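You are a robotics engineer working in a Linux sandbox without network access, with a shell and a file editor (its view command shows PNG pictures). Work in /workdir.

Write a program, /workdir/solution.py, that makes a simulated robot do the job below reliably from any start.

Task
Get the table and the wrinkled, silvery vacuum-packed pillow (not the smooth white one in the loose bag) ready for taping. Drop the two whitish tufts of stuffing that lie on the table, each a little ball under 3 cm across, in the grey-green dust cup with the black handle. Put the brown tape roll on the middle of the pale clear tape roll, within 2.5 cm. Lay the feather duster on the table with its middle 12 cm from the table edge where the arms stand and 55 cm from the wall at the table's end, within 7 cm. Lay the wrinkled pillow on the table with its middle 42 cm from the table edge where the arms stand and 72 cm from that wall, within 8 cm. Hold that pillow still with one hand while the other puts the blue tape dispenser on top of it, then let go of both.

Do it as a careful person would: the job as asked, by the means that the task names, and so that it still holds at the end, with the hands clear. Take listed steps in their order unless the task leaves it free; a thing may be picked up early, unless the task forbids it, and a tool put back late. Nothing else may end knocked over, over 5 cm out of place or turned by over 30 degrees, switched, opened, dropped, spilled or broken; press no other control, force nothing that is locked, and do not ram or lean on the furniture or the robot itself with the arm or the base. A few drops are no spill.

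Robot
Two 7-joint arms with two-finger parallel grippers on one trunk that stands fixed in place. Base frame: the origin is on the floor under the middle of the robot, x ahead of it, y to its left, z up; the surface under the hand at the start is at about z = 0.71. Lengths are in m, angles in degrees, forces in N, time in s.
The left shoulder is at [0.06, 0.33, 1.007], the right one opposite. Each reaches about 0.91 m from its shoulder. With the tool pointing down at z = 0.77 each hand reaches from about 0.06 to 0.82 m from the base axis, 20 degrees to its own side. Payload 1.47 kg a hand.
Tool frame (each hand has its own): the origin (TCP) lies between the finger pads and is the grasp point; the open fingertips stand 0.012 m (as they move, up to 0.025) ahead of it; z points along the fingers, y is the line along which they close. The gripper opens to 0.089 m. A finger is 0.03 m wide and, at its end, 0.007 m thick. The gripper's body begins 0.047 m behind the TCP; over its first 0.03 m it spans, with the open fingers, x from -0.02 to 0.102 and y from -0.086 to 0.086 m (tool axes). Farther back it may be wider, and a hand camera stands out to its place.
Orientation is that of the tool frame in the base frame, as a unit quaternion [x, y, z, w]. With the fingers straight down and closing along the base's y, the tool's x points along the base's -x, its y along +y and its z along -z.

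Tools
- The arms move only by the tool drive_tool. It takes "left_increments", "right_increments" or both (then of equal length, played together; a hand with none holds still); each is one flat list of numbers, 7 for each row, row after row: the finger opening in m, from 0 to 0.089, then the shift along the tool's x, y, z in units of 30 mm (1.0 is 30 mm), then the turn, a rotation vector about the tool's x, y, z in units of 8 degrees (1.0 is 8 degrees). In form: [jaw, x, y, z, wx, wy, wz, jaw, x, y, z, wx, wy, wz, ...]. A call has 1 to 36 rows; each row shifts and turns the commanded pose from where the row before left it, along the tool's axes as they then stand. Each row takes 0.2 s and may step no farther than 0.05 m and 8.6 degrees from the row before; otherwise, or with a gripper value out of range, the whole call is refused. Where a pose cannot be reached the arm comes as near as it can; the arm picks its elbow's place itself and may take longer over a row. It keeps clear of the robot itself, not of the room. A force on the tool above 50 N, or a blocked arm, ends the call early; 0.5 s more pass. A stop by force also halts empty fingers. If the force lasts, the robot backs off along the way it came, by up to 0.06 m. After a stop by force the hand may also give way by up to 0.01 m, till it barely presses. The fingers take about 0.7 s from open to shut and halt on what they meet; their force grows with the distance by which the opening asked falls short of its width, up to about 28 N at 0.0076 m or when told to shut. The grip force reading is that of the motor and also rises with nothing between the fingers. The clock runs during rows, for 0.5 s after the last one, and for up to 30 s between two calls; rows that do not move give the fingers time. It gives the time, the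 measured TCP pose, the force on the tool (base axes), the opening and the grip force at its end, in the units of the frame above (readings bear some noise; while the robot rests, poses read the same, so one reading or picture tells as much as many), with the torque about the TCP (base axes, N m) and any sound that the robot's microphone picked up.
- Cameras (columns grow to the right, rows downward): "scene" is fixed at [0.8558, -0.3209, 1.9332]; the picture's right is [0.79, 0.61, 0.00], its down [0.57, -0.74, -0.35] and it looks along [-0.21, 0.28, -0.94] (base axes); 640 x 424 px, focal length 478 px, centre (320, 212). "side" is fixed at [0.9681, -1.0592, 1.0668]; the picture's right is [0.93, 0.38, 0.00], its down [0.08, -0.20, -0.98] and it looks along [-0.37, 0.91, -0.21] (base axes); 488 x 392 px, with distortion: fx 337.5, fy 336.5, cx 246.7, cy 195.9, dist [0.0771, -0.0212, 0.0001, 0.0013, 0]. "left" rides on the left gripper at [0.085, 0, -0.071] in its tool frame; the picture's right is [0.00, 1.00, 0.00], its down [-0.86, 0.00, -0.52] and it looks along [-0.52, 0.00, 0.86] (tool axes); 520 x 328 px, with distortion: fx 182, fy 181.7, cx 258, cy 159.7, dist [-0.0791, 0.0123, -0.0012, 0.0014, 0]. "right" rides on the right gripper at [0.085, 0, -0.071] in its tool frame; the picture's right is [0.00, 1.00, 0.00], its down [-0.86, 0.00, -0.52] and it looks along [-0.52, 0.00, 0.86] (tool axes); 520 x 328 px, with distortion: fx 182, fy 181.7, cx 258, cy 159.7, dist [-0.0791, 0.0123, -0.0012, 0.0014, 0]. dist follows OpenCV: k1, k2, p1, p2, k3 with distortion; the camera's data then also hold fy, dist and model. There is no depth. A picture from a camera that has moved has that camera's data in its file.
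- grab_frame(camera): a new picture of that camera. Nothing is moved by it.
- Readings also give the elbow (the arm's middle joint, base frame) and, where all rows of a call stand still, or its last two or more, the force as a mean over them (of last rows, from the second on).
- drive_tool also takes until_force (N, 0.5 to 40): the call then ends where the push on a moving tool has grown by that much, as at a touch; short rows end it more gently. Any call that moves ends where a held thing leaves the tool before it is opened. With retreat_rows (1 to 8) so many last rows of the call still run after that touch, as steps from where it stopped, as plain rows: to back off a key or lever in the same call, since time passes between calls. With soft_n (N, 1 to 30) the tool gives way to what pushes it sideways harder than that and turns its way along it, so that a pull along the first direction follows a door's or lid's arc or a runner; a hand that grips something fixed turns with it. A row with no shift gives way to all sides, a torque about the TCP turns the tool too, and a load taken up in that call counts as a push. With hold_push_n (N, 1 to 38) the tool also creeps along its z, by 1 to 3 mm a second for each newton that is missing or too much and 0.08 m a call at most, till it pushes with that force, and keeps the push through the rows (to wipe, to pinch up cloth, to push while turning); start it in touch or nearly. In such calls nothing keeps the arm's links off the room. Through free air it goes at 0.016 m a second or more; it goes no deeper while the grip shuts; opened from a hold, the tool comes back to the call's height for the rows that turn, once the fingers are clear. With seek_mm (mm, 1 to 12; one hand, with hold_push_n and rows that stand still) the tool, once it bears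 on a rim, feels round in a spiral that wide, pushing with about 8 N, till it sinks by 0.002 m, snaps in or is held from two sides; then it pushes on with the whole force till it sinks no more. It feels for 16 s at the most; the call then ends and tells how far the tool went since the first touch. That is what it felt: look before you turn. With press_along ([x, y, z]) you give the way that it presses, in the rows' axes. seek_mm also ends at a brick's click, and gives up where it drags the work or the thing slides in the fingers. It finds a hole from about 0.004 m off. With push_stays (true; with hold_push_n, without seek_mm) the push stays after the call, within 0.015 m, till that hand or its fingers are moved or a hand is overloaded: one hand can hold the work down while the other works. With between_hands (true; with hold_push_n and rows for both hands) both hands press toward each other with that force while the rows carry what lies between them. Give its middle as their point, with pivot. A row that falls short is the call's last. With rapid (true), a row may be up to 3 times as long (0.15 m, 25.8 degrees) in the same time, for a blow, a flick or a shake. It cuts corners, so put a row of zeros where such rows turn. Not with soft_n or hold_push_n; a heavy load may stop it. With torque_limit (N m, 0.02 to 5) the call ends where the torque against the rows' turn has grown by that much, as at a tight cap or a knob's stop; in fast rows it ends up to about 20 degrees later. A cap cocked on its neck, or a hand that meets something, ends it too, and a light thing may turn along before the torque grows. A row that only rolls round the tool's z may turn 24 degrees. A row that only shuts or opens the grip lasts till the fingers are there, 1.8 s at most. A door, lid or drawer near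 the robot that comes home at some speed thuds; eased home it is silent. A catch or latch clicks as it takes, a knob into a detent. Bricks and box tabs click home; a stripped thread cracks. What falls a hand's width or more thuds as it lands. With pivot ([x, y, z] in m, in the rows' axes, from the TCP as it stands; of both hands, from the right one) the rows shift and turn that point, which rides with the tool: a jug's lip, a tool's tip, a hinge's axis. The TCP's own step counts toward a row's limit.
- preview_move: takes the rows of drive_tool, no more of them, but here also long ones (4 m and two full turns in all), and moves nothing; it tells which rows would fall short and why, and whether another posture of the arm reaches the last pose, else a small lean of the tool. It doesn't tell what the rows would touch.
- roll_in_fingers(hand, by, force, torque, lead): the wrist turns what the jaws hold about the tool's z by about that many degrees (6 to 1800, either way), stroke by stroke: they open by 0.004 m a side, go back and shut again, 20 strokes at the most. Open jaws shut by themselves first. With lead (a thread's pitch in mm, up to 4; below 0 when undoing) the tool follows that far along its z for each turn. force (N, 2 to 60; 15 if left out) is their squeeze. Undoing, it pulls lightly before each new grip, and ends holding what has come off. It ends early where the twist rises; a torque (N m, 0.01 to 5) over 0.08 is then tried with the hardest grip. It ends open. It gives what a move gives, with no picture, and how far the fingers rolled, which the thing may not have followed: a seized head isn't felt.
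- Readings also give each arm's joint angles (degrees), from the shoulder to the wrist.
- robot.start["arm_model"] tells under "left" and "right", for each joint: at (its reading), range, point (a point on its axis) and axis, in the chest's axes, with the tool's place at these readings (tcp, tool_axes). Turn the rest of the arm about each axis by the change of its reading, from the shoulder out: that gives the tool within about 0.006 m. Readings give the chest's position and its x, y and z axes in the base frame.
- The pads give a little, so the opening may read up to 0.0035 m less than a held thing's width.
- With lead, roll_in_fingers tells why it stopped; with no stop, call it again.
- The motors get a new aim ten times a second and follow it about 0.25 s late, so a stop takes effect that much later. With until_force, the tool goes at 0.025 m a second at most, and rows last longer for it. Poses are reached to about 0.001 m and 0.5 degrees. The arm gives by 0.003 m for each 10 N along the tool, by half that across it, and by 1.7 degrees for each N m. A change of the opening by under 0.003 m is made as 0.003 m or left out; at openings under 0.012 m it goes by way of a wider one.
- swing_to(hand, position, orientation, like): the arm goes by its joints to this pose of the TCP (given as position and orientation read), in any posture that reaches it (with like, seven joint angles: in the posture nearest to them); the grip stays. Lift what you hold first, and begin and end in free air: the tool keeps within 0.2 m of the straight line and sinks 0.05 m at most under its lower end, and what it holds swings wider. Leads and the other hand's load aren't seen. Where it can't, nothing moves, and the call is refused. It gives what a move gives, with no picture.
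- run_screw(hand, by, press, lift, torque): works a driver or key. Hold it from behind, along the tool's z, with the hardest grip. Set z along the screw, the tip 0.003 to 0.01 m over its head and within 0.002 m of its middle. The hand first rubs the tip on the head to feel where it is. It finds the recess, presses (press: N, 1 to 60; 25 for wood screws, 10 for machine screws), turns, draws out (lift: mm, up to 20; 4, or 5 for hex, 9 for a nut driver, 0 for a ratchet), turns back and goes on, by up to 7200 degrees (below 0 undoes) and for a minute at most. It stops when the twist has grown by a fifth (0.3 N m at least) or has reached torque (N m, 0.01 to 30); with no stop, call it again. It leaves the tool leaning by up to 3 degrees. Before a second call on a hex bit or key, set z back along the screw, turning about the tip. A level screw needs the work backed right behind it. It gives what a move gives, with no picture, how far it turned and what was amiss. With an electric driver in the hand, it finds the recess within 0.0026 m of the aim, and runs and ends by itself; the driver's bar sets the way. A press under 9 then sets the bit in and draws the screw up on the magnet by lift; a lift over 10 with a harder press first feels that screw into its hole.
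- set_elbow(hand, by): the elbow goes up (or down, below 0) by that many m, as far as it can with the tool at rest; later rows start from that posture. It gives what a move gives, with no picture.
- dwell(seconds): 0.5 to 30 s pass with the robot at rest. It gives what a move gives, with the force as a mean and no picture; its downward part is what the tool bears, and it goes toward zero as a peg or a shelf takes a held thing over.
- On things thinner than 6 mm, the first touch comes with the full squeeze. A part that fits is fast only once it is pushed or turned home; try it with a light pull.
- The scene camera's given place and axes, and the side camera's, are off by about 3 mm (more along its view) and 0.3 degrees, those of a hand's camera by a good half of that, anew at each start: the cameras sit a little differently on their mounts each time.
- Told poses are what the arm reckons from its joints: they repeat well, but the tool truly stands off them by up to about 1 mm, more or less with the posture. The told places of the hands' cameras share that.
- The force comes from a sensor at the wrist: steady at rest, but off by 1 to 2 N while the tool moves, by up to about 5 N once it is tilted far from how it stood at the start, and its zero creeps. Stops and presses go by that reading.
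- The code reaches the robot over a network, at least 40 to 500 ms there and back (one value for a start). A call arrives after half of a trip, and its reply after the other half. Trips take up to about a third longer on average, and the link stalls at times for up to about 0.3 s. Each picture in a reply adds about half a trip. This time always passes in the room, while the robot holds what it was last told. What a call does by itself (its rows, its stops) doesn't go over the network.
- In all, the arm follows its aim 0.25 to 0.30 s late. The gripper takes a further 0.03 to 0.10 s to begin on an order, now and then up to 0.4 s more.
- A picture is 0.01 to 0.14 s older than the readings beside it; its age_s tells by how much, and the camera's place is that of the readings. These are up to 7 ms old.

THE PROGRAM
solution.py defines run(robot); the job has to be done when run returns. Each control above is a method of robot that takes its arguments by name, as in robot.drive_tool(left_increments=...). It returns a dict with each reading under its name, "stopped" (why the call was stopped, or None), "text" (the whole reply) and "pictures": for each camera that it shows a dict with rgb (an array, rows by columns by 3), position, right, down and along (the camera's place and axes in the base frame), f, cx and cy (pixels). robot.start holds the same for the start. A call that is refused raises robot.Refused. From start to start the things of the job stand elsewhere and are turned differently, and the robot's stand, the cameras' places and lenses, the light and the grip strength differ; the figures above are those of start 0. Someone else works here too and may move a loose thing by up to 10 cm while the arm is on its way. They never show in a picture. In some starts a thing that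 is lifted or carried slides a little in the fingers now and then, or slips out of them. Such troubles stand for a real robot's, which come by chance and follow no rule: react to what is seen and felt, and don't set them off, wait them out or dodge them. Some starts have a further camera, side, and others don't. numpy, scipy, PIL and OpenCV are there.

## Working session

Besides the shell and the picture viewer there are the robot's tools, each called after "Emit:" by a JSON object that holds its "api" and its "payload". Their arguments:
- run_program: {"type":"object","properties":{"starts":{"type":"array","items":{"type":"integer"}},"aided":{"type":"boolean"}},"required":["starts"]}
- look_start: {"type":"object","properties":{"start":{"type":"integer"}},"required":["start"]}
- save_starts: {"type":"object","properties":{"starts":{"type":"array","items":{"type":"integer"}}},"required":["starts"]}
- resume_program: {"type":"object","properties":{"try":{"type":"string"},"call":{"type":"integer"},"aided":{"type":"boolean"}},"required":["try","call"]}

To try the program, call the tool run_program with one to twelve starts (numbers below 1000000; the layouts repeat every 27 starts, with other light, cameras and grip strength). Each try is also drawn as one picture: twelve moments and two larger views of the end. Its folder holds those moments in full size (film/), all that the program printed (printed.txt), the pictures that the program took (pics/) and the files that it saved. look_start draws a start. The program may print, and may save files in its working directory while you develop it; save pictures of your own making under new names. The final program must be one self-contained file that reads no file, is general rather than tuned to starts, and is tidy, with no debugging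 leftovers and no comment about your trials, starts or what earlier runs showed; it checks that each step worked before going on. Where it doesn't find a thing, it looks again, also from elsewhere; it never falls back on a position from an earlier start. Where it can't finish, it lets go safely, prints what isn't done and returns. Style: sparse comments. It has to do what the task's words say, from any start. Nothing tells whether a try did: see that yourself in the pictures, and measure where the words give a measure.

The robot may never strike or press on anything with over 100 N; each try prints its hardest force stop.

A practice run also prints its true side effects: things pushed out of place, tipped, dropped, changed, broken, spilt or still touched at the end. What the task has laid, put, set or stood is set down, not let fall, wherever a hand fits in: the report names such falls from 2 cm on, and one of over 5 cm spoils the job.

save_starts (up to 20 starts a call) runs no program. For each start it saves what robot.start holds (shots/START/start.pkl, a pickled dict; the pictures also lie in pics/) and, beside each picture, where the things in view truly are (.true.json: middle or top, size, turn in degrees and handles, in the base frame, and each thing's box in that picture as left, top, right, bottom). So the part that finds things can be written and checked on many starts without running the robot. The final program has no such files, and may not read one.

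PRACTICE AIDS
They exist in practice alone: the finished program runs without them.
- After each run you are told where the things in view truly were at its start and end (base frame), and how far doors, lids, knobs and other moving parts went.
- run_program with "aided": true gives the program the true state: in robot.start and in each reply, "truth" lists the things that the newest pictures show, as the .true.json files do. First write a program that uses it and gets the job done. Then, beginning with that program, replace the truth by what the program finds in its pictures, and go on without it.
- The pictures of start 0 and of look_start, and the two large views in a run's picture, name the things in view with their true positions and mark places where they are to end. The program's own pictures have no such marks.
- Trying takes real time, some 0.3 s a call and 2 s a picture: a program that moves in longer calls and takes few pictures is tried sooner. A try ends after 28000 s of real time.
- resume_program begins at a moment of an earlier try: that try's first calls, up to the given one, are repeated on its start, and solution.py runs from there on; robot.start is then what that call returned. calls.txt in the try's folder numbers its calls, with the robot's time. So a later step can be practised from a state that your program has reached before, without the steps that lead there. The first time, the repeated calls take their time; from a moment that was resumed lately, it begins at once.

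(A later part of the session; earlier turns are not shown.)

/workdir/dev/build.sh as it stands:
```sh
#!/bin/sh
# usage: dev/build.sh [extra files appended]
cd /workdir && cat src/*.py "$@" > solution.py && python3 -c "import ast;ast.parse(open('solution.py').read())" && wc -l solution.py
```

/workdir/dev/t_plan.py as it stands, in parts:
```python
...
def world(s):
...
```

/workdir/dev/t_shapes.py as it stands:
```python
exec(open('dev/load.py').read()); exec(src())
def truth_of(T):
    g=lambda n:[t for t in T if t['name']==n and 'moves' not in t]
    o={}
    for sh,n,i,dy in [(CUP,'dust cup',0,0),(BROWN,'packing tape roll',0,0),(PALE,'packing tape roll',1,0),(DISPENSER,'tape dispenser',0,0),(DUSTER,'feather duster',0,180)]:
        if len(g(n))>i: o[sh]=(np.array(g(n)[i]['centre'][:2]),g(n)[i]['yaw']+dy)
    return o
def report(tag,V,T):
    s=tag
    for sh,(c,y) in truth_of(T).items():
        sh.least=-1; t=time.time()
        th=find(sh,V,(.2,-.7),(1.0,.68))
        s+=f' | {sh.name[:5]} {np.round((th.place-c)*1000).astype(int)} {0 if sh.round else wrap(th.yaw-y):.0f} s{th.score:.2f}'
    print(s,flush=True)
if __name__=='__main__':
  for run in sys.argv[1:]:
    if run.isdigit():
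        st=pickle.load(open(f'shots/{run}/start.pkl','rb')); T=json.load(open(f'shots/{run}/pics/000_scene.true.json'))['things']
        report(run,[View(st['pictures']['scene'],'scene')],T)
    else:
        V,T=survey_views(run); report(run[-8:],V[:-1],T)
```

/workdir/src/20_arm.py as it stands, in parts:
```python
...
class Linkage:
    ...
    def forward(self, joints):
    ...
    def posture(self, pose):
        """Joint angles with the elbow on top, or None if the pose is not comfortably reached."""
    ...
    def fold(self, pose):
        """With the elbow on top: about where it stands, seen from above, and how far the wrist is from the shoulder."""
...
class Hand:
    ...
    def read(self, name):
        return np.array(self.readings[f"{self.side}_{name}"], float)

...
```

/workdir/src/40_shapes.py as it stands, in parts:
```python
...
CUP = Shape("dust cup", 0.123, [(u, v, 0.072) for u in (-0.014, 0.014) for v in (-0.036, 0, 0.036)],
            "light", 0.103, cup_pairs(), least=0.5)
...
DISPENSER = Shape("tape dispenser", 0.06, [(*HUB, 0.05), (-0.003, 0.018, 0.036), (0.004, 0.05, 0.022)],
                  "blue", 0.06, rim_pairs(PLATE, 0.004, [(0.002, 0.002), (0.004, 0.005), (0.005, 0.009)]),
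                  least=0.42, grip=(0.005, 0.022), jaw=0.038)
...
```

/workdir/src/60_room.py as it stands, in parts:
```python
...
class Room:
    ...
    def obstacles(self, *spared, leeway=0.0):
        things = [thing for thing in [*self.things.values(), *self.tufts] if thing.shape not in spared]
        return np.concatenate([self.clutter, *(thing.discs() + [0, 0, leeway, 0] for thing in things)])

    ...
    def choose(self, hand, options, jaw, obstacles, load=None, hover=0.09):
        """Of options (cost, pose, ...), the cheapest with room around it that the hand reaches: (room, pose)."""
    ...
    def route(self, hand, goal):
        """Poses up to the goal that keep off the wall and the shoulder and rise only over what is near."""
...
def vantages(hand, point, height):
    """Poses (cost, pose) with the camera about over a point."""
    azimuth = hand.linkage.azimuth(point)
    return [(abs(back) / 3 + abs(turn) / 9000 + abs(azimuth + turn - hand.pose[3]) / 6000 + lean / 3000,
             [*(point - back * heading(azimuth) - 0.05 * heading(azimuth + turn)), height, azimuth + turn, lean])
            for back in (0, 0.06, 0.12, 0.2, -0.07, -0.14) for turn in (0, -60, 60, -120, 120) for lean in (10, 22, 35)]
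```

```bash
cd /workdir && cat src/80_steps.py; cat dev/sim.py; cat dev/trace.py
```

```text
class Job(Worker):
    """The steps of the task, each with a check that it has worked."""

    def __init__(self, robot):
        super().__init__(robot)
        self.tufts_left, self.searches, self.missed = 2, 0, []

    def spot_tuft(self, hand, place):
        """The tuft at a place, or else a likely spot that it may have been moved to."""
        view = self.look(hand)
        self.update(view)
        view = view.without(self.room.things.values())
        spots = [spot for spot in find_tufts([view], self.room.table, place - 0.14, place + 0.14, 5)
                 if spot.score > TUFT.least and distance(spot.place, place) < LEEWAY + 0.02
                 and sum(distance(spot.place, miss) < 0.01 for miss in self.missed) < 2]
        return max(spots, key=lambda spot: spot.score + 0.3 * (distance(spot.place, place) < 0.02), default=None)

    def pick_tuft(self, hand, tuft):
        """Takes a close look at a likely spot and picks the tuft up if there is one."""
        hand.jaw = TUFT.jaw
        self.room.fresh.clear()
        for _ in range(5):
            pose = self.room.choose(self.use(hand), grips(tuft), TUFT.jaw, self.grip_obstacles(tuft))[1]
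            if pose is None:
                return False
            # Seen from right above, a tuft is clear of the lamps' reflections.
            self.hover(hand, pose, 0.09, 0.075 - pose[4] / 700)
            seen = self.spot_tuft(hand, tuft.place)
            if not seen:
                return False
            self.room.tufts = [other for other in self.room.tufts if distance(other.place, seen.place) > 0.02]
            pose[:2] += seen.place - tuft.place
            if seen.matches(tuft) and not self.check_around(hand, hand_body(pose, TUFT.jaw)):
                try:
                    self.take(hand, seen, pose)
                    return True
                except Missed:
                    self.missed.append(seen.place)
            tuft = seen
        return False

    def drop_tuft(self, hand):
        for _ in range(5):
            cup = self.known(CUP)
            # The open half of the cup is split by its handle.
            options = [(abs(turn) / 3000 + abs(lean) / 1000,
                        [*cup.point((u, -0.047)), TABLE + 0.116, cup.yaw + side + turn, lean])
                       for u in (-0.04, 0.04) for side in (0, 180) for turn in (0, -20, 20) for lean in (0, -8, 8)]
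            pose = self.room.choose(self.use(hand), options, 0.03, self.room.obstacles(CUP, TUFT))[1]
            if pose is None:
                raise Failed("the dust cup's opening is out of reach")
            self.hover(hand, pose, 0.08)
            seen = self.observe(hand, CUP)
            if not seen:
                self.room.doubt(CUP)
            elif seen.matches(cup):
                self.descend(hand, Load(cup, pose).pose(seen.place, seen.yaw, 0), 0.004)
                hand.rest()
                hand.load = None
                hand.set_jaw(0.032)
                self.tufts_left -= 1
                return hand.move(raised(hand.pose, 0.08), step=0.015)
        raise Failed("the dust cup could not be placed in the picture")

    def drop_tufts(self):
        hand = self.use(self.right)
        if not self.room.tufts:
            shift, self.searches = 0.04 * (self.searches % 3), self.searches + 1
            spots = [(x + shift, y + shift) for k, x in enumerate((0.26, 0.46, 0.66))
                     for y in (-0.56, -0.36, -0.16, 0.04)[::(-1) ** k]]
            self.note_tufts([self.look_over(hand, spot, 0.92).without(self.room.things.values()) for spot in spots])
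        while self.tufts_left and self.room.tufts:
            if self.pick_tuft(hand, self.room.tufts.pop(0)):
                self.drop_tuft(hand)
        self.room.tufts = []

    def rolls_stacked(self):
        brown = self.known(BROWN)
        return brown.base > 0.02 and distance(brown.place, self.known(PALE).place) < 0.015

    def stack_rolls(self):
        hand = self.left
        self.known(PALE)
        self.pick(hand, BROWN)
        for standoff in (0.05, 0.05, 0.1, 0.1, 0.14):
            pale, load = self.room.things[PALE], hand.load
            turn = load.turn + hand.pose[3]
            options = [(abs(by) / 12000, load.pose(pale.place, turn + by, PALE.top)) for by in range(-180, 180, 15)]
            pose = self.room.choose(hand, options, BROWN.jaw, self.room.obstacles(PALE), load)[1]
            if pose is None:
                raise Failed("there is no room over the pale roll")
            self.hover(hand, pose, 0.025, standoff)
            seen = self.observe(hand, PALE)
            if seen and seen.matches(pale):
                pose = hand.load.pose(seen.place, pose[3] + hand.load.turn, PALE.top)
                self.hover(hand, pose, 0.025)
                self.put(hand, pose)
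                return self.room.doubt(BROWN)
        self.room.doubt(PALE)
        raise Failed("the pale roll was not seen")

    def pillow_track(self, obstacles, reach):
        """The best place for the pillow near its goal, the room on its way there, and the discs that it sweeps."""
        pillow, goal = self.room.things[PILLOW], self.room.table.spot(*PILLOW_GOAL)
        rated = []
        for shift in offsets(reach, 0.01):
            stages = [Thing(PILLOW, place, pillow.yaw) for place in np.linspace(pillow.place, goal + shift, 6)[1:]]
            room = min(clearance(hanging(stage), obstacles) for stage in stages)
            rated.append((np.hypot(*shift) + 3 * max(0.025 - room, 0), room, stages))
        _, room, stages = min(rated, key=lambda entry: entry[0])
        return stages[-1].place, room, np.concatenate([stage.discs() for stage in stages])

    def duster_places(self, reach):
        """Ways (cost, duster) to lie near its goal, wholly on the table and clear of the pillow's place."""
        table = self.room.table
        pillow = self.pillow_track(self.room.obstacles(PILLOW, DUSTER, DISPENSER), 0.05)[2] if PILLOW in self.room.things else np.zeros((0, 4))
        for shift, yaw in itertools.product(offsets(reach, 0.0125), range(0, 360, 10)):
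            duster = Thing(DUSTER, table.spot(*DUSTER_GOAL) + shift, yaw)
            discs = hanging(duster)
            if (table.from_edge(discs) - discs[:, 2]).min() > 0.005 and clearance(discs, pillow) > 0.02:
                yield np.hypot(*shift) + abs(heading(yaw) @ table.outward) / 100, duster

    def duster_pose(self, load, reach):
        options = [(cost, load.pose(duster.place, duster.yaw, 0)) for cost, duster in self.duster_places(reach)]
        return self.room.choose(self.left, options, DUSTER.jaw, self.room.obstacles(DUSTER), load)

    def clear_the_way(self):
        """Moves the dispenser aside if it stands where the duster or the pillow has to go."""
        things, hand = self.room.things, self.left
        if DISPENSER not in things or PILLOW not in things or things[DISPENSER].base > 0.02:
            return
        blocked = self.pillow_track(things[DISPENSER].discs(), 0.021)[1] < 0.02
        if DUSTER in things and not self.lies_right(DUSTER):
            load = Load(things[DUSTER], self.grip_pose(hand, things[DUSTER]))
            blocked = blocked or self.duster_pose(load, 0.029)[0] < 0.027
        if blocked:
            places = sorted(self.duster_places(0.026), key=lambda place: place[0])
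            keep_out = np.concatenate([self.pillow_track(self.room.obstacles(PILLOW, DUSTER, DISPENSER), 0.05)[2],
                                       *(duster.discs() + [0, 0, 0.02, 0] for _, duster in places[:4])])
            self.pick(hand, DISPENSER)
            self.set_aside(hand, keep_out)

    def lies_right(self, shape):
        goal, within = {DUSTER: (DUSTER_GOAL, 0.058), PILLOW: (PILLOW_GOAL, 0.062)}[shape]
        thing = self.known(shape)
        return thing.base < 0.02 and distance(thing.place, self.room.table.spot(*goal)) < within

    def lay_duster(self):
        hand = self.left
        self.room.fresh.clear()
        self.check_around(hand, np.array([[*self.room.table.spot(*DUSTER_GOAL), 0.25, TABLE]]))
        self.clear_the_way()
        self.pick(hand, DUSTER)
        for _ in range(3):
            pose = self.duster_pose(hand.load, 0.051)[1]
            if pose is None:
                break
            self.hover(hand, pose, 0.09)
            self.observe(hand)
            if clearance(hand_body(pose, DUSTER.jaw, hand.load), self.room.obstacles()) > 0.003:
                self.put(hand, pose)
                return self.room.doubt(DUSTER)
        raise Failed("there is no room for the feather duster")

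    def press_pillow(self, hand, spots, jaw, pull=(0, 0)):
        """Comes down on one of the spots (cost, place) and presses lightly; returns the force reading in free air."""
        options = [(cost + lean / 1500 + abs(turn) / 6000,
                    [*spot, tool_height(0.036 + fingertip(jaw), lean), hand.linkage.azimuth(spot) + turn, lean])
                   for cost, spot in spots for turn in (0, -20, 20) for lean in (0, 12, 24, 36)]
        options = [option for option in options if self.room.reaches(hand, np.add(option[1], [*pull, 0, 0, 0]))]
        pose = self.room.choose(self.use(hand), options, jaw, self.room.obstacles(PILLOW))[1]
        if pose is None:
            raise Failed("the wrinkled pillow is out of reach")
        hand.jaw = jaw
        self.hover(hand, pose, 0.06)
        self.descend(hand, raised(pose, 0.025), 0.008)
        hand.rest()
        free, hand.pressing = hand.upward_force, True
        if not hand.land(pose[2] - 0.025, 2):
            raise Failed("the fingers did not meet the pillow")
        hand.press(free + 5)
        return free

    def lay_pillow(self):
        hand = self.right
        for _ in range(3):
            self.room.fresh.clear()
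            pillow = self.known(PILLOW)
            if distance(pillow.place, self.room.table.spot(*PILLOW_GOAL)) > 0.03:
                self.check_around(hand, self.pillow_track(np.zeros((0, 4)), 0)[2] - [0, 0, 0, PILLOW.top])
            self.clear_the_way()
            riders = [DISPENSER] if self.known(DISPENSER).base > 0.02 else []
            place = self.pillow_track(self.room.obstacles(PILLOW, *riders), 0.05)[0]
            pull = place - pillow.place
            if np.linalg.norm(pull) < 0.02 and self.lies_right(PILLOW):
                return
            # Drawn by a point ahead of its middle, the pillow follows without turning.
            spots = [(abs(ahead - 0.04) / 3, pillow.place + ahead * heading(bearing(pull))) for ahead in (0.02, 0.04, 0.06)]
            self.press_pillow(hand, spots, 0.08, pull)
            hand.drive(between(hand.pose, hand.pose + [*pull, 0, 0, 0], 0.012))
            pillow.place = place
            self.room.doubt(PILLOW, *riders)
            hand.move(raised(hand.pose, 0.08), step=0.02)
            hand.pressing = False

    def pillow_loaded(self):
        dispenser, pillow = self.known(DISPENSER), self.known(PILLOW)
        along, across = np.abs(turned(dispenser.place - pillow.place, -pillow.yaw))
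        return dispenser.base > 0.02 and along < 0.17 and across < 0.07

    def load_pillow(self):
        holder, hand = self.right, self.left
        if not self.lies_right(PILLOW):
            return self.lay_pillow()
        pillow = self.known(PILLOW)
        free = self.press_pillow(holder, [(abs(u + 0.16), pillow.point((u, 0))) for u in (-0.15, -0.16, -0.17)], 0.03)
        holder.set_jaw(0.0)
        self.pick(hand, DISPENSER)
        self.observe(hand)
        if not (holder.pressing and holder.press(free + 4)):
            raise Failed("the pillow is not held")
        options = [(abs(by) / 12000 + np.hypot(u - 0.03, v),
                    hand.load.pose(pillow.point((u, v)), hand.pose[3] + hand.load.turn + by, 0.061))
                   for by in range(-180, 180, 15) for u in (0.03, 0.06) for v in (0, 0.02)]
        obstacles = np.r_[self.room.obstacles(PILLOW), self.pressing_hands()]
        pose = self.room.choose(hand, options, DISPENSER.jaw, obstacles, hand.load)[1]
        if pose is None:
            raise Failed("there is no room over the pillow")
        self.hover(hand, pose, 0.028)
        self.put(hand, pose)
        self.park(holder)
        self.room.doubt(DISPENSER)

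    def attempt(self, step, done, tries):
        """Repeats a step until its check passes; False if it never does."""
        for left in reversed(range(tries + 1)):
            try:
                if done():
                    return True
                if left:
                    step()
            except self.troubles as trouble:
                print(f"Trouble: {trouble}")
                self.recover(trouble)
        return False

    def work(self):
        """Does all steps, looks everything over once more, and returns what is not done."""
        steps = {"both tufts in the dust cup": (self.drop_tufts, lambda: not self.tufts_left),
                 "the brown roll on the pale roll": (self.stack_rolls, self.rolls_stacked),
                 "the feather duster in its place": (self.lay_duster, lambda: self.lies_right(DUSTER)),
                 "the wrinkled pillow in its place": (self.lay_pillow, lambda: self.lies_right(PILLOW)),
                 "the tape dispenser on the pillow": (self.load_pillow, self.pillow_loaded)}
        for step, done in steps.values():
            self.attempt(step, done, 5)
        self.room.doubt(BROWN, DUSTER, PILLOW, DISPENSER)
        undone = [name for name, (step, done) in steps.items() if not self.attempt(step, done, 2)]
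        self.recover(None)
        return undone


def run(robot):
    job = Job(robot)
    for _ in range(3):
        try:
            job.survey()
            break
        except job.troubles as trouble:
            print(f"Trouble: {trouble}")
    for name in job.work() if job.room else ["the whole job"]:
        print(f"Not done: {name}")
# kinematic mock of the whole job. usage: sim.py first last [jitter]  (layout = n % 27; n >= 27 moves things at random)
exec(open("dev/t_plan.py").read().split("\nif __name__")[0])
import traceback, os
VERB=os.environ.get('V')
def simulate(n):
    job,tufts,wall=world(n%27); room=job.room; rng=np.random.default_rng(n); tb=room.table
    truth=dict(room.things); notes=[]; st={'elbow':1,'high':{},'swings':0,'rows':0,'looks':0,'clear':1}
    if n>=27:
        allthings=list(truth.values())+tufts
        for t in rng.choice(allthings,2,replace=False):
            for _ in range(50):
                old=t.place; t.place=old+rng.uniform(.05,.1)*heading(rng.uniform(0,360)); d=hanging(t)
                others=np.concatenate([room.clutter]+[o.discs() for o in allthings if o is not t])
                if clearance(d,others)>.015 and (tb.from_edge(d)-d[:,2]).min()>0 and tb.from_edge(t.place)<.8 and (tb.from_wall(d)-d[:,2]).min()>.01: notes.append(f'{t.shape.name.split()[-1]}>{t.place.round(2)}'); break
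                t.place=old
    room.things={k:copy.copy(v) for k,v in truth.items()}; room.tufts=list(tufts); R=job.left.readings
    def setj(h,j,check=True):
        tcp,tool,pts,_=h.linkage.forward(j); s=h.side
        R[s+'_joint angles']=np.degrees(j); R[s+'_position']=tcp; R[s+'_orientation']=Rotation.from_matrix(tool).as_quat()
        if check:
            e=tb.from_wall(pts[3])
            if e<st['elbow']: st['elbow']=e; st['at']=(st.get('step'),h.pose.round(2))
    def drive(h,poses,closing=0,**o):
        for p in poses:
            j,err=h.linkage.solve(np.array(p,float),h.joints,4); setj(h,j); st['rows']+=1; h.aim=np.array(p[:3]),tool_axes(*p[3:])
            if h.load:
                k=h.load.shape.name.split()[-1]; st['high'][k]=max(st['high'].get(k,0),p[2]-h.load.drop-TABLE+TABLE-0*1 if 0 else h.load.thing(np.array(p)).base)
    def swing(h,pose):
        j=h.linkage.posture(pose); st['swings']+=1
        if j is None: notes.append(f'noswing {h.side[0]} {st.get("step")} {np.round(pose,2)}'); return False
        a=h.joints; dev=max(np.linalg.norm(h.linkage.forward(a+(j-a)*f)[0]-pose[:3]) for f in (.25,.5,.75))
        if dev>.035 and st.get('step'): notes.append(f'wideswing {dev:.2f} {h.side[0]} {st.get("step")} {np.round(pose,2)}')
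        setj(h,j); h.aim=np.array(pose[:3]),tool_axes(*pose[3:]); return True
    Hand.drive,Hand.swing=drive,swing; Hand.straighten=lambda h:h.swing(h.pose)
    def land(h,z,f,step=.004): drive(h,between(h.pose,at_height(h.pose,z+.014),.01)); return True
    Hand.land=land; Hand.press=lambda h,r:True; Hand.rest=lambda h,rows=3:None
    def shut(h): h.jaw=0.; return .015
    Hand.shut=shut
    for h in job.hands:
        h.table=tb; h.jaw=.02; p=np.array(PARKED[h.side],float); setj(h,h.linkage.posture(p),False); h.aim=p[:3],tool_axes(*p[3:])
    class V:
        def __init__(s,h): s.origin=h.aim[0]+h.aim[1]@[.085,0,-.071]; s.h=h
        def without(s,x): return s
    def look(h): st['looks']+=1; return V(h)
    job.look=look
    def true(shape):
        t=copy.copy(truth[shape]); t.score=1; return t
    def search(shape,views,low,high,base):
        if shape in truth and abs(truth[shape].base-base)<.02 and any(distance(v.origin,truth[shape].place)<(.14 if len(views)==1 else .3) for v in views): return true(shape)
    job.search=search; job.observe=lambda h,w=None: job.update(look(h),w)
    globals()['find_pillow']=lambda *a: true(PILLOW)
    def spot(h,place):
        job.update(look(h)); return next((copy.copy(t) for t in tufts if distance(t.place,place)<.01),None)
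    job.spot_tuft=spot; job.note_tufts=lambda views: setattr(room,'tufts',list(tufts))
    enter=room.enter
    def enter2(t): truth[t.shape]=copy.copy(t); enter(t)
    room.enter=enter2
    take=job.take
    def take2(h,t,p):
        take(h,t,p); truth.pop(t.shape,None)
        if t.shape is TUFT: tufts[:]=[q for q in tufts if distance(q.place,t.place)>.01]
    job.take=take2
    doubt=room.doubt
    def doubt2(*s):
        if PILLOW in s: truth[PILLOW].place=room.things[PILLOW].place
        doubt(*s)
    room.doubt=doubt2
    for name in 'drop_tufts stack_rolls lay_duster lay_pillow load_pillow'.split():
        def w(f=getattr(job,name),name=name): st['step']=name; return f()
        setattr(job,name,w)
    def pr(s): notes.append(f'{st.get("step")}: {s[9:]} L{job.left.pose.round(2)} R{job.right.pose.round(2)}' if VERB else f'{st.get("step")}: {s[9:]}'); VERB and traceback.print_exc(limit=-5)
    globals()['print']=pr
    try: undone=job.work()
    finally: del globals()['print']
    bad=[x for x in notes if '>' not in x]
    if undone or bad or st['elbow']<.145 or VERB or n<27 and 0:
        print(n,f'w{wall:.2f}','UNDONE' if undone else '',[u.split()[2] for u in undone],f"elbow {st['elbow']:.3f}",st['at'] if st['elbow']<.145 else '',list(dict.fromkeys(notes))[:5],flush=True)
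    return st
if __name__=='__main__':
    np.set_printoptions(suppress=True)
    S=[simulate(n) for n in range(int(sys.argv[1]),int(sys.argv[2]))]
    print('elbow %.3f'%min(s['elbow'] for s in S),'swings',np.mean([s['swings'] for s in S]).round(),'looks',np.mean([s['looks'] for s in S]).round(),{k:np.percentile([s['high'].get(k,0) for s in S],[50,100]).round(3) for k in S[0]['high']})


# ---- dev tracing ----
import json as _json, time as _time, traceback as _tb
_L = open('log.txt', 'w'); _S = {'depth': 0, 'R': None, 'truth': {}, 'n': 0, 'shots': []}
def _f(x):
    if isinstance(x, Thing):
        s = f"<{x.shape.name.split()[-1] if x.shape not in (BROWN, PALE) else x.shape.name.split()[0]} {x.place[0]:.3f},{x.place[1]:.3f} y{x.yaw:.0f} b{x.base:.3f} s{x.score:.2f}"
        T = _S['truth'].get(x.shape)
        if T:
            t = min(T, key=lambda t: distance(t['centre'], x.place))
            s += f" e{distance(t['centre'], x.place) * 1000:.0f}"
        return s + '>'
    if isinstance(x, Shape): return x.name
    if isinstance(x, Hand): return x.side[0].upper()
    if isinstance(x, np.ndarray) and x.size < 8: return '[' + ' '.join(f'{v:.3f}' if abs(v) < 2 else f'{v:.0f}' for v in x.ravel()) + ']'
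    if isinstance(x, (list, tuple)) and len(x) < 9: return '(' + ' '.join(map(_f, x)) + ')'
    if isinstance(x, (float, np.floating)): return f'{x:.3f}'
    if isinstance(x, (int, bool, str, type(None), np.bool_, Exception)): return str(x)
    return '.'
def _log(s):
    _L.write(f"{_S['R']['time']:6.1f} #{_S['n']} " + ' ' * _S['depth'] + s + '\n'); _L.flush()
def _wrap(cls, name, enter=False):
    fn = getattr(cls, name)
    def w(self, *a, **k):
        args = ' '.join(map(_f, ([self] if cls is Hand else []) + list(a)))
        if enter: _log(f'> {name} {args}')
        _S['depth'] += 1
        try: r = fn(self, *a, **k)
        except Exception as e:
            _S['depth'] -= 1; _log(f'! {name} {args}: {type(e).__name__} {e}'); raise
        _S['depth'] -= 1
        extra = f' z{self.pose[2]:.4f} F{self.upward_force:.1f} w{self.width:.4f}' if cls is Hand else ''
        if name == 'observe' and a[0].load: extra = ' held ' + _f(a[0].load.thing(a[0].pose))
        if not enter or r is not None: _log(f'{name} {"" if enter else args} -> {_f(r)}{extra}')
        return r
    w.__name__ = name
    setattr(cls, name, w)
for _n in 'sink land set_jaw press'.split(): _wrap(Hand, _n)
for _n in 'observe locate locate_pillow check_around'.split(): _wrap(Worker, _n)
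for _n in 'pick take put set_aside recover let_go sweep'.split(): _wrap(Worker, _n, True)
for _n in 'spot_tuft'.split(): _wrap(Job, _n)
for _n in 'drop_tufts pick_tuft drop_tuft stack_rolls lay_duster lay_pillow load_pillow press_pillow'.split(): _wrap(Job, _n, True)
def _truth(T):
    g = lambda n: [t for t in T if t['name'] == n and 'moves' not in t]
    for sh, n in [(CUP, 'dust cup'), (BROWN, 'packing tape roll'), (PALE, 'packing tape roll'), (DISPENSER, 'tape dispenser'), (DUSTER, 'feather duster'), (PILLOW, 'vacuum-packed pillow'), (TUFT, 'stuffing tuft')]:
        _S['truth'][sh] = g(n)
class _Proxy:
    def __init__(self, robot): self._r = robot; self.start = robot.start; self.Refused = robot.Refused
    def __getattr__(self, name):
        fn = getattr(self._r, name)
        def call(**k):
            try: r = fn(**k)
            except self.Refused as e:
                _log(f'REFUSED {name} {e}'); raise
            finally: _S['n'] += 1
            if name == 'grab_frame':
                if r.get('truth'): _truth(r['truth'])
                _S['shots'].append({'n': _S['n'], 'cam': k['camera'], 'truth': r.get('truth'), **{q: v for q, v in _S['R'].items() if q.startswith(('left_', 'right_'))}})
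            elif r.get('stopped') and not ('until_force' in k and 'as much as' in r['stopped']): _log(f'STOP {name} {r["stopped"][:150]}')
            if r.get('sound') or 'hear' in r.get('text', '') or 'thud' in r.get('text', ''): _log('SOUND ' + str(r.get('sound') or [l for l in r['text'].split('\n') if 'hear' in l or 'thud' in l]))
            return r
        return call
_init, _survey, _run = Worker.__init__, Worker.survey, run
def _init2(self, robot):
    _init(self, robot); _S['R'] = self.left.readings; _S['job'] = self
def _survey2(self):
    _survey(self)
    _S['truth'] = {}; _truth([t for s in _S['shots'] for t in s['truth'] or []])
    _log('survey ' + ' '.join(map(_f, self.room.things.values())) + ' goals ' + _f(self.room.table.spot(.12, .55)) + _f(self.room.table.spot(.42, .72)))
    _log('tufts ' + _f(self.room.tufts))
Worker.__init__, Worker.survey = _init2, _survey2
def run(robot):
    t0 = _time.process_time()
    try: _run(_Proxy(robot))
    except Exception:
        _log(_tb.format_exc()); raise
    finally:
        _log(f'cpu {_time.process_time() - t0:.0f}')
        _json.dump({'truth': robot.start.get('truth'), 'shots': _S['shots']}, open('log.json', 'w'))
```

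```bash
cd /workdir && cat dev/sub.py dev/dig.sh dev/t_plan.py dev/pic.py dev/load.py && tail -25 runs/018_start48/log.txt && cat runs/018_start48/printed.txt
```

```text
def sub(f,*pairs):
    f='/workdir/src/'+f if '/' not in f else f
    s=open(f).read()
    for a,b in zip(pairs[::2],pairs[1::2]):
        assert s.count(a)==1,(f,a,s.count(a)); s=s.replace(a,b)
    open(f,'w').write(s)
def swap(f,start,end,new):
    f='/workdir/src/'+f if '/' not in f else f
    s=open(f).read(); a=s.index(start); b=s.index(end,a) if end else len(s)
    open(f,'w').write(s[:a]+new+s[b:])
#!/bin/sh
# anomalies in the logs of a run number
for d in /workdir/runs/$1*; do echo "== $(basename $d) $(tail -1 $d/log.txt | cut -c1-30)"; grep -E "STOP|REFUSED|! |recover|sweep|let_go|SOUND|-> False$|Traceback|Error|press .*False|(spot_tuft|observe . [a-z]).*-> None" $d/log.txt | cut -c1-${2:-150}; done
exec(open('dev/t_shapes.py').read().split("if __name__")[0])
import os
if not os.path.exists('dev/clutter.npy'):
    V=shots('011_start2',0,49); T=json.load(open('runs/011_start2/log.json'))['truth']
    W=[v.without([Thing(sh,c,y) for sh,(c,y) in truth_of(T).items()]+[Thing(PILLOW,(.82,.041),100)]) for v in V]
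    np.save('dev/clutter.npy',find_clutter(W,Table(W))-[0,.7,0,0])
CL=np.load('dev/clutter.npy')
class Fake: Refused=KeyError
def world(s):
    st=pickle.load(open(f'shots/{s}/start.pkl','rb')); T=[]
    for f in sorted(glob.glob(f'shots/{s}/pics/*.true.json')):
        t=json.load(open(f))['things']
        if len(t)>len(T): T=t
    r=Fake(); r.start=st; job=Job(r)
    wall=[t for t in T if t['name']=='packing table'][0]['centre'][1]+.807
    tb=Table.__new__(Table); tb.outward,tb.edge,tb.wallward,tb.wall=np.array([1.,0]),.182,np.array([0,1.]),wall
    th={sh:Thing(sh,c,y) for sh,(c,y) in truth_of(T).items()}; th[PILLOW]=Thing(PILLOW,(.825,wall-.659),100)
    job.room=Room(tb,CL+[0,wall,0,0],th)
    return job,[Thing(TUFT,t['centre'][:2]) for t in T if t['name']=='stuffing tuft'],wall
if __name__=='__main__':
  for s in range(27):
    job,tufts,wall=world(s); room=job.room; th=room.things; L,R=job.left,job.right; o=f'{s:2} w{wall:.2f} '
    def ch(tag,hand,opts,jaw,obs,load=None):
        global o
        r,p=room.choose(hand,opts,jaw,obs,load); o+=f'{tag} {r*1000:3.0f}'+(f'/{p[4]:<3.0f}' if p is not None else '/-- '); return p
    if len(th)<6: print(s,'incomplete'); continue
    for t in tufts: ch(' t',R,grips(t),.05,room.obstacles())
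    cup=th[CUP]; ch(' cup',R,[(abs(turn)/3000+abs(lean)/1000,[*cup.point((u,-.047)),TABLE+.116,cup.yaw+side+turn,lean]) for u in(-.04,.04) for side in(0,180) for turn in(0,-20,20) for lean in(0,-8,8)],.03,room.obstacles(CUP))
    p=ch(' brown',L,grips(th[BROWN]),BROWN.jaw,room.obstacles(BROWN)); ld=Load(th.pop(BROWN),p)
    ch(' stack',L,[(0,ld.pose(th[PALE].place,y,.048)) for y in range(0,360,15)],BROWN.jaw,room.obstacles(PALE),ld)
    th[BROWN]=Thing(BROWN,th[PALE].place,0,.048)
    ch(' disp',L,grips(th[DISPENSER]),DISPENSER.jaw,room.obstacles(DISPENSER))
    moved=[]
    def pick(hand,shape):
        pose=job.grip_pose(hand,th[shape]); hand.load=Load(th.pop(shape),pose); hand.aim=(pose[:3],tool_axes(*pose[3:]))
    def aside(hand,keep):
        global o
        p=job.free_pose(hand,keep); th[DISPENSER]=hand.load.thing(p); o+=f' ASIDE{np.round(th[DISPENSER].place-[0,wall],2)}'; hand.load=None
    job.pick,job.set_aside=pick,aside
    job.clear_the_way()
    p=ch(' duster',L,grips(th[DUSTER]),DUSTER.jaw,room.obstacles(DUSTER)); ld=Load(th.pop(DUSTER),p); o+=f'u{-ld.offset[0]:.2f}'
    p=ch(' lay',L,[(c,ld.pose(d.place,d.yaw,0)) for c,d in job.duster_places(.051)],DUSTER.jaw,room.obstacles(),ld)
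    d=th[DUSTER]=ld.thing(p); o+=f'off{distance(d.place,room.table.spot(*DUSTER_GOAL))*1000:.0f} y{wrap(d.yaw):.0f}'
    pl,r,_=job.pillow_track(room.obstacles(PILLOW),.05); o+=f' pillow {r*1000:.0f} off{distance(pl,room.table.spot(*PILLOW_GOAL))*1000:.0f}'
    th[PILLOW].place=pl
    ch(' disp',L,grips(th[DISPENSER]),DISPENSER.jaw,room.obstacles(DISPENSER))
    print(o,flush=True)
# usage: pic.py RUNSUFFIX scale cols callnumbers...
exec(open('/workdir/dev/load.py').read())
sc=float(sys.argv[2]); ns=sys.argv[4:]
montage([cv2.resize(cv2.imread(shot_file(sys.argv[1],int(n))[0]),None,fx=sc,fy=sc,interpolation=cv2.INTER_CUBIC) for n in ns],int(sys.argv[3]),'/workdir/view/a.png',ns)
import sys,glob,json,pickle,time; sys.path.insert(0,'/workdir/dev')
from montage import *
from vis import loadpic
def src(*ns):
    return '\n'.join(open(f).read() for f in sorted(glob.glob('/workdir/src/*.py')) if not ns or int(f.split('/')[-1][:2]) in ns)
def survey_views(run):
    log=json.load(open(run+'/log.json'))
    fs=[f for f in sorted(glob.glob(run+'/pics/*.png')) if '/000_' not in f]
    out=[]
    for f,s in zip(fs,log['shots']):
        v=View(loadpic(f),s['cam']); v.cam=s['cam']; v.file=f; v.state=s
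        for side in ('left','right'):
            R=Rotation.from_quat(s[side+'_orientation']).as_matrix()
            for q in gripper_parts(s[side+'_gripper_width']): v.hide(np.array(s[side+'_position'])+q@R.T)
        out.append(v)
    return out,log['truth']
SURVEYS=['runs/009_start1','runs/009_start5']+sorted(glob.glob('/workdir/runs/010_*'))
def rundir(r): return r if '/' in r else sorted(glob.glob(f'/workdir/runs/*{r}'))[-1]
def shot_file(run,n):
    run=rundir(run); log=json.load(open(run+'/log.json')); fs=[f for f in sorted(glob.glob(run+'/pics/*.png'),key=lambda f:int(f.split('/')[-1].split('_')[0])) if '/000_' not in f]
    k=max(i for i,s in enumerate(log['shots']) if s['n']<=n); return fs[k],log['shots'][k]
def shot(run,n):
    f,s=shot_file(run,n); v=View(loadpic(f),s['cam']); v.state=s; v.file=f
    for side in ('left','right'):
        R=Rotation.from_quat(s[side+'_orientation']).as_matrix()
        for q in gripper_parts(s[side+'_gripper_width']): v.hide(np.array(s[side+'_position'])+q@R.T)
    return v
def shots(run,a,b):
    return [shot(run,s['n']) for s in json.load(open(rundir(run)+'/log.json'))['shots'] if a<=s['n']<=b]
 554.8 #311  observe L -> None held <dispenser 0.462,0.397 y11 b0.022 s1.00>
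 554.8 #311  press R 3.900 -> True z0.7864 F5.0 w0.0000
 568.6 #314  > put L [0.599 0.025 0.821 -123 0.000]
 572.4 #317   sink L 0.841 -> False z0.8410 F-1.3 w0.0157
 576.7 #319    sink L 0.807 2.500 0.003 -> True z0.8241 F0.2 w0.0157
 578.1 #320   land L 0.807 2.500 -> True z0.8241 F0.0 w0.0157
 580.0 #321   set_jaw L 0.038 -> 0.038 z0.8241 F0.3 w0.0381
 584.4 #323  set_jaw R 0.030 -> 0.030 z0.7864 F2.6 w0.0304
 596.0 #329 locate tape dispenser -> <dispenser 0.623,-0.024 y164 b0.058 s0.78>
 620.0 #346 locate brown roll -> <brown 0.284,0.488 y0 b0.048 s0.86>
 627.4 #350 locate feather duster -> <duster 0.927,0.436 y9 b0.000 s1.00>
 627.4 #350 > lay_duster 
 645.9 #358  ! check_around L [0.303 0.108 0.250 0.710]: Failed the left arm does not get there: out of reach
 645.9 #358 ! lay_duster : Failed the left arm does not get there: out of reach
 645.9 #358 > recover the left arm does not get there: out of reach
 645.9 #358  REFUSED swing_to it found no way there; nothing moved
 659.5 #367 > lay_duster 
 672.9 #375  ! check_around L [0.303 0.108 0.250 0.710]: Failed the left arm does not get there: out of reach
 672.9 #375 ! lay_duster : Failed the left arm does not get there: out of reach
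 672.9 #375 > recover the left arm does not get there: out of reach
 672.9 #375  REFUSED swing_to it found no way there; nothing moved
 692.2 #389 locate_pillow  -> <pillow 0.621,-0.060 y81 b0.000 s0.11>
 708.1 #398 locate tape dispenser -> <dispenser 0.624,-0.026 y163 b0.058 s0.78>
 708.1 #398 > recover None
 716.9 #402 cpu 24
Trouble: the left arm does not get there: out of reach
Trouble: the left arm does not get there: out of reach
Trouble: the left arm does not get there: out of reach
Trouble: the left arm does not get there: out of reach
Trouble: the left arm does not get there: out of reach
Trouble: the left arm does not get there: out of reach
Trouble: the left arm does not get there: out of reach
Not done: the feather duster in its place
```

```bash
cd /workdir && grep -n -B6 -A3 "! check_around" runs/018_start48/log.txt | head -30; ls runs/018_start48; head -5 runs/018_start48/calls.txt; sed -n '1,400p' runs/018_start48/calls.txt | awk 'NR>=186 && NR<=215' | cut -c1-260
```

```text
41- 188.4 #100   sink L 0.816 -> False z0.8160 F-1.2 w0.0178
42- 192.7 #102    sink L 0.782 2.500 0.003 -> True z0.7967 F0.4 w0.0178
43- 194.1 #103   land L 0.782 2.500 -> True z0.7967 F0.4 w0.0178
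44- 196.2 #104   set_jaw L 0.042 -> 0.042 z0.7967 F0.3 w0.0423
45- 202.1 #109 locate brown roll -> <brown 0.283,0.490 y0 b0.048 s0.83>
46- 202.1 #109 > lay_duster 
47: 224.1 #123  ! check_around L [0.303 0.108 0.250 0.710]: Failed the left arm does not get there: out of reach
48- 224.1 #123 ! lay_duster : Failed the left arm does not get there: out of reach
49- 224.1 #123 > recover the left arm does not get there: out of reach
50- 233.3 #128 > lay_duster 
51: 249.7 #137  ! check_around L [0.303 0.108 0.250 0.710]: Failed the left arm does not get there: out of reach
52- 249.7 #137 ! lay_duster : Failed the left arm does not get there: out of reach
53- 249.7 #137 > recover the left arm does not get there: out of reach
54- 262.6 #144 > lay_duster 
55: 279.5 #155  ! check_around L [0.303 0.108 0.250 0.710]: Failed the left arm does not get there: out of reach
56- 279.5 #155 ! lay_duster : Failed the left arm does not get there: out of reach
57- 279.5 #155 > recover the left arm does not get there: out of reach
58- 291.1 #162 > lay_duster 
59: 308.4 #173  ! check_around L [0.303 0.108 0.250 0.710]: Failed the left arm does not get there: out of reach
60- 308.4 #173 ! lay_duster : Failed the left arm does not get there: out of reach
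61- 308.4 #173 > recover the left arm does not get there: out of reach
62- 319.7 #180 > lay_duster 
63: 336.6 #191  ! check_around L [0.303 0.108 0.250 0.710]: Failed the left arm does not get there: out of reach
64- 336.6 #191 ! lay_duster : Failed the left arm does not get there: out of reach
65- 336.6 #191 > recover the left arm does not get there: out of reach
66- 362.8 #208 locate_pillow  -> <pillow 0.819,-0.012 y100 b0.000 s0.11>
--
122- 580.0 #321   set_jaw L 0.038 -> 0.038 z0.8241 F0.3 w0.0381
123- 584.4 #323  set_jaw R 0.030 -> 0.030 z0.7864 F2.6 w0.0304
124- 596.0 #329 locate tape dispenser -> <dispenser 0.623,-0.024 y164 b0.058 s0.78>
calls.txt
film
film.png
log.json
log.txt
pics
printed.txt
solution.py
1 2.1 s drive_tool
2 3.3 s set_elbow
3 5.5 s drive_tool
4 7.8 s drive_tool
5 11.5 s swing_to
186 330.4 s drive_tool
187 331.8 s drive_tool
188 332.9 s drive_tool
189 334.3 s drive_tool
190 335.5 s drive_tool
191 336.6 s drive_tool
192 337.6 s drive_tool
193 338.7 s drive_tool
194 342.4 s drive_tool
195 343.8 s swing_to
196 345.2 s drive_tool
197 346.5 s swing_to
198 348.0 s drive_tool
199 352.4 s drive_tool
200 352.7 s grab_frame
201 355.4 s drive_tool
202 355.7 s grab_frame
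203 358.3 s drive_tool
204 359.7 s drive_tool
205 360.9 s drive_tool
206 361.2 s grab_frame
207 362.8 s drive_tool
208 363.0 s grab_frame
209 367.8 s drive_tool
210 368.1 s grab_frame
211 369.5 s grab_frame
212 372.2 s drive_tool
213 373.5 s swing_to
214 374.6 s drive_tool
215 375.9 s swing_to
```

```bash
cd /workdir && dev/build.sh dev/trace.py && diff runs/018_start48/solution.py solution.py; sed -n '108,130p' runs/018_start48/calls.txt; python3 - <<'E'
import json
L=json.load(open('runs/018_start48/log.json'))
for s in L['shots']:
    if 100<s['n']<140: print(s['n'],s['cam'],s['left_position'],s['left_joint angles'],s['left_elbow'])
E
```

```text
1633 solution.py
255c255
<     def drive(self, poses, **options):
---
>     def drive(self, poses, closing=0.0, **options):
259a260
>                 self.jaw = max(self.jaw - closing, 0.0)
296a298,301
>     def shut(self):
>         self.drive([self.pose] * int(self.jaw / 0.005), closing=0.005)
>         return self.set_jaw(0.0)
> 
359a365,368
> def redness(rgb):
>     return (2 * rgb[..., 0] - rgb[..., 1] - rgb[..., 2]) / (rgb.sum(2) + 0.15)
> 
> 
379a389
>     "tint": lambda rgb: redness(rgb) / 0.016,
555,556c565,566
<     def matches(self, other):
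<         return distance(self.place, other.place) < 0.015 and (self.shape.round or abs(wrap(self.yaw - other.yaw)) < 12)
---
>     def matches(self, other, within=0.015):
>         return distance(self.place, other.place) < within and (self.shape.round or abs(wrap(self.yaw - other.yaw)) < 12)
587c597
< TUFT = Shape("tuft", 0.014, [(0, 0, 0.01)], grip=(0.003, 0.022), jaw=0.05)
---
> TUFT = Shape("tuft", 0.014, [(0, 0, 0.01)], least=0.45, grip=(0.003, 0.022), jaw=0.05)
744a755
>     """For each cell, the twelve values on a ring around it, least first."""
746,754c757
<     return np.array([np.roll(image, tuple(shift), (0, 1)) for shift in shifts])
< 
< 
< def tuft_contrast(view, place):
<     """How far a spot outshines the ring around it; a glint, unlike a tuft, has a bright halo."""
<     rings = np.stack([arc(place, radius, 0, 345, 24) for radius in (0.003, 0.011, 0.022)])
<     light = view.sample(view.channel("light"), np.dstack([rings, np.full(rings.shape[:2], TABLE + 0.006)]))[0]
<     core, halo, plain = np.median(light, axis=1)
<     return core - halo - 2 * max(halo - plain, 0)
---
>     return np.sort([np.roll(image, tuple(shift), (0, 1)) for shift in shifts], axis=0)
758c761
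<     """The small spots that are brighter than plain table on all sides, best first."""
---
>     """The small spots that are brighter and creamier than the table on all sides, best first."""
759a763
>     points = grid.at(0.006)
762,764c766,772
<         light, seen = view.sample(view.channel("light"), grid.at(0.007))
<         light = grid.blur(cv2.morphologyEx(light, cv2.MORPH_OPEN, grid.disc(0.0065)), 0.0015)
<         ring = ring_around(light, grid, 0.013)
---
>         light, seen = view.sample(view.channel("light"), points)
>         light = grid.blur(cv2.medianBlur(light, 5), 0.0015)
>         tint = grid.blur(view.sample(view.channel("tint"), points)[0], 0.003)
>         ring = ring_around(light, grid, 0.012)
>         # A glint, unlike a tuft, has a bright halo.
>         halo = np.maximum(ring[6] - ring_around(light, grid, 0.022).mean(0), 0)
>         signs = grid.blur(light, 0.002) - ring[-2] - 2 * halo, tint - ring_around(tint, grid, 0.014)[6]
768,769c776
<         total = total + weight * np.clip(grid.blur(light, 0.002) - ring.max(0), -0.3, 1.2)
<         weights = weights + weight
---
>         total, weights = total + weight * np.clip(signs, -0.3, 1.2).mean(0), weights + weight
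771c778,782
<     return [Thing(TUFT, grid.xy[row, column], score=value) for value, row, column in grid.peaks(scores, 0.018, count)]
---
>     tufts = []
>     for value, row, column in grid.peaks(scores, 0.018, count):
>         mass = np.maximum(scores - 0.4 * value, 1e-9) * (grid.distance(grid.xy[row, column]) < 0.011)
>         tufts.append(Thing(TUFT, np.tensordot(mass, grid.xy, 2) / mass.sum(), score=value))
>     return tufts
923a935,946
> def tuft_grips(tuft):
>     """Poses that put a tuft near the lowest edge of the fingers."""
>     options = []
>     for lean in (0, 12, 24, 36, -10, -20):
>         cos, sin = heading(lean)
>         ahead = 0.026 * sin - np.sign(lean) * 0.016 * (cos - 1 / (1 + abs(lean) / 8))
>         options += [(abs(lean) / 500 + abs(wrap(yaw - 20)) / 20000,
>                      [*(tuft.place - ahead * heading(yaw)), tool_height(0.0004, lean), yaw, lean])
>                     for yaw in range(0, 360, 15)]
>     return options
> 
> 
930c953,954
<         return wall_grips(thing, HUB, 0.039, [(thing.yaw + a, abs(a + 15) / 3000) for a in range(-60, 1, 15)], 0.024)
---
>         angles = [(thing.yaw + angle, abs(angle + 15) / 3000) for angle in range(-60, 1, 15)]
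>         return wall_grips(thing, HUB, 0.039, angles, 0.024)
932c956,957
<         return [(lean / 2500 + abs(u + 0.06) / 2, [*thing.point((u, 0)), tool_height(thing.base + 0.004, lean), thing.yaw + side, lean])
---
>         return [(lean / 2500 + abs(u + 0.06) / 2,
>                  [*thing.point((u, 0)), tool_height(thing.base + 0.004, lean), thing.yaw + side, lean])
934,935c959
<     return [(abs(lean) / 1000 + abs(wrap(yaw - 20)) / 20000, [*thing.place, tool_height(thing.base + 0.002, lean), yaw, lean])
<             for yaw in range(0, 360, 15) for lean in (0, 12, 24, 36, -10, -20)]
---
>     return tuft_grips(thing)
1039c1063
<         self.room.tufts = [spot for spot in spots if spot.score > 0.25]
---
>         self.room.tufts = [spot for spot in spots if spot.score > 0.28]
1065c1089
<             elif seen.matches(thing):
---
>             elif seen.matches(thing, 0.025):
1067c1091
<             elif seen.score > shape.least + 0.3:
---
>             elif seen.score > shape.least + 0.3 and shape not in room.fresh:
1069d1092
<                 room.fresh.discard(shape)
1170c1193
<         if not shape.grip[0] < hand.set_jaw(0.0) < shape.grip[1]:
---
>         if not shape.grip[0] < hand.shut() < shape.grip[1]:
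1273c1296
<                  if spot.score > 0.15 and spot.score + tuft_contrast(view, spot.place) > 1.4
---
>                  if spot.score > TUFT.least and distance(spot.place, place) < LEEWAY + 0.02
1275,1277c1298
<         here = [spot for spot in spots if distance(spot.place, place) < 0.02]
<         near = [spot for spot in spots if distance(spot.place, place) < LEEWAY + 0.02 and spot.score > 0.35]
<         return next(iter(here + near), None)
---
>         return max(spots, key=lambda spot: spot.score + 0.3 * (distance(spot.place, place) < 0.02), default=None)
1293c1314
<             pose[:2] = seen.place
---
>             pose[:2] += seen.place - tuft.place
108 202.1 s drive_tool
109 202.3 s grab_frame
110 204.1 s drive_tool
111 205.6 s swing_to
112 207.3 s drive_tool
113 208.5 s swing_to
114 209.9 s drive_tool
115 211.2 s swing_to
116 212.8 s drive_tool
117 214.0 s swing_to
118 217.9 s drive_tool
119 219.4 s drive_tool
120 220.4 s drive_tool
121 221.8 s drive_tool
122 223.0 s drive_tool
123 224.1 s drive_tool
124 225.2 s drive_tool
125 226.2 s drive_tool
126 230.9 s drive_tool
127 232.3 s swing_to
128 233.3 s drive_tool
129 235.1 s drive_tool
130 236.4 s swing_to
107 left [0.2439, 0.4596, 0.9495] [-35.1, -65.1, -0.2, 167.6, 0.0, 67.5, -0.1] [-0.139, 0.1899, 1.1779]
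109 left [0.3262, 0.5169, 0.9493] [-34.7, -35.9, -0.5, 154.4, -0.1, 51.7, 0.0] [-0.047, 0.257, 1.275]
```

```bash
cd /workdir && head -12 runs/018_start48/log.txt | cut -c1-400; head -3 runs/018_start4[0-4]/calls.txt; cat > /tmp/t1.py <<'E'
exec(open("dev/t_plan.py").read().split("\nif __name__")[0])
np.set_printoptions(suppress=True,precision=3)
job,tufts,wall=world(21); room=job.room; L=job.left
R=L.readings
j=np.radians([-34.7, -35.9, -0.5, 154.4, -0.1, 51.7, 0.0]); tcp,tool,pts,_=L.linkage.forward(j); L.aim=tcp,tool; R['left_joint angles']=np.degrees(j); L.jaw=.042; L.table=room.table
print(wall,L.pose, np.degrees(L.linkage.range))
for k,t in room.things.items(): print(k.name,t.place)
for sh in (CUP,DISPENSER):
    p=room.choose(L,vantages(L,room.things[sh].place,.95),L.jaw,room.obstacles(),hover=0)[1]
    print(sh.name,p,np.degrees(L.linkage.posture(p)), L.linkage.fold(p))
    for q in room.route(L,p): 
        jj=L.linkage.posture(q); print('   ',q,None if jj is None else np.degrees(jj))
E
python3 /tmp/t1.py
```

```text
   2.1 #1 set_jaw R 0.020 -> 0.020 z1.0500 F0.0 w0.0199
   7.8 #4 set_jaw L 0.020 -> 0.020 z1.0897 F0.2 w0.0196
  11.5 #5 > sweep 
  73.8 #51 sweep  -> .
  73.8 #51 survey <cup 0.373,-0.332 y-37 b0.000 s0.72> <brown 0.604,0.435 y0 b0.000 s0.95> <dispenser 0.345,0.317 y11 b0.000 s0.70> <pale 0.284,0.490 y0 b0.000 s0.83> <duster 0.912,0.431 y10 b0.000 s0.86> <pillow 0.824,-0.011 y98 b0.000 s0.11> goals [0.303 0.108][0.603 -0.062]
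  73.8 #51 tufts (<tuft 0.462,-0.037 y0 b0.000 s1.01> <tuft 0.480,-0.097 y0 b0.000 s0.99> <tuft 0.456,-0.629 y0 b0.000 s0.83> <tuft 0.386,-0.202 y0 b0.000 s0.26>)
  73.8 #51 > drop_tufts 
  73.8 #51  > pick_tuft R <tuft 0.462,-0.037 y0 b0.000 s1.01>
  85.0 #55   spot_tuft R [0.462 -0.037] -> <tuft 0.460,-0.034 y0 b0.000 s0.96>
  85.0 #55   check_around R . -> False
  85.0 #55   > take R <tuft 0.460,-0.034 y0 b0.000 s0.96> [0.460 -0.034 0.738 15 0.000]
  93.1 #57    sink R 0.738 -> False z0.7380 F0.1 w0.0500
==> runs/018_start40/calls.txt <==
1 1.4 s drive_tool
2 2.5 s set_elbow
3 3.6 s drive_tool

==> runs/018_start41/calls.txt <==
1 1.5 s drive_tool
2 3.6 s drive_tool
3 5.8 s drive_tool

==> runs/018_start42/calls.txt <==
1 1.5 s drive_tool
2 3.4 s drive_tool
3 5.5 s drive_tool

==> runs/018_start44/calls.txt <==
1 1.5 s drive_tool
2 3.5 s drive_tool
3 6.0 s drive_tool
0.65 [ 0.326  0.517  0.949 35.089  9.786] [[-175.  175.]
 [-116.  118.]
 [-175.  175.]
 [  -3.  181.]
 [-175.  175.]
 [ -95.  178.]
 [-175.  175.]]
dust cup [ 0.379 -0.33 ]
brown roll [0.602 0.433]
pale roll [0.283 0.486]
tape dispenser [0.346 0.319]
feather duster [0.93  0.436]
wrinkled pillow [ 0.825 -0.009]
dust cup [ 0.329 -0.326  0.95  -4.181 10.   ] [70.906 54.199 -0.412 39.983 -8.919 81.878 67.423] (array([0.148, 0.075]), np.float64(0.643050673430321))
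    [ 0.327  0.415  0.95  30.3    9.812] [-15.976 -47.694   0.15  160.738  -2.747  57.464  15.688]
    [ 0.336  0.375  0.95  28.385  9.823] [ -6.848 -47.332   0.221 160.465  -4.075  57.78   23.566]
    [ 0.34   0.332  0.95  26.469  9.833] [  2.7   -46.794   0.286 160.06   -5.4    58.246  31.851]
    [ 0.337  0.29   0.95  24.553  9.844] [ 12.218 -46.109   0.342 159.542  -6.613  58.835  40.036]
    [ 0.328  0.25   0.95  22.638  9.854] [ 21.263 -45.343   0.384 158.961  -7.633  59.491  47.638]
    [ 0.327  0.229  0.95  21.68   9.859] [ 25.358 -43.428   0.391 157.877  -8.118  59.074  51.088]
    [ 0.329 -0.326  0.95  -4.181 10.   ] [70.906 54.199 -0.412 39.983 -8.919 81.878 67.423]
tape dispenser [ 0.296  0.321  0.95  -2.205 10.   ] [  2.246 -61.394   0.    166.343   0.001  65.039   0.008] (array([-0.174,  0.339]), np.float64(0.22020097564537852))
    [ 0.296  0.321  0.95  -2.205 10.   ] [  2.246 -61.394   0.    166.343   0.001  65.039   0.008]
```

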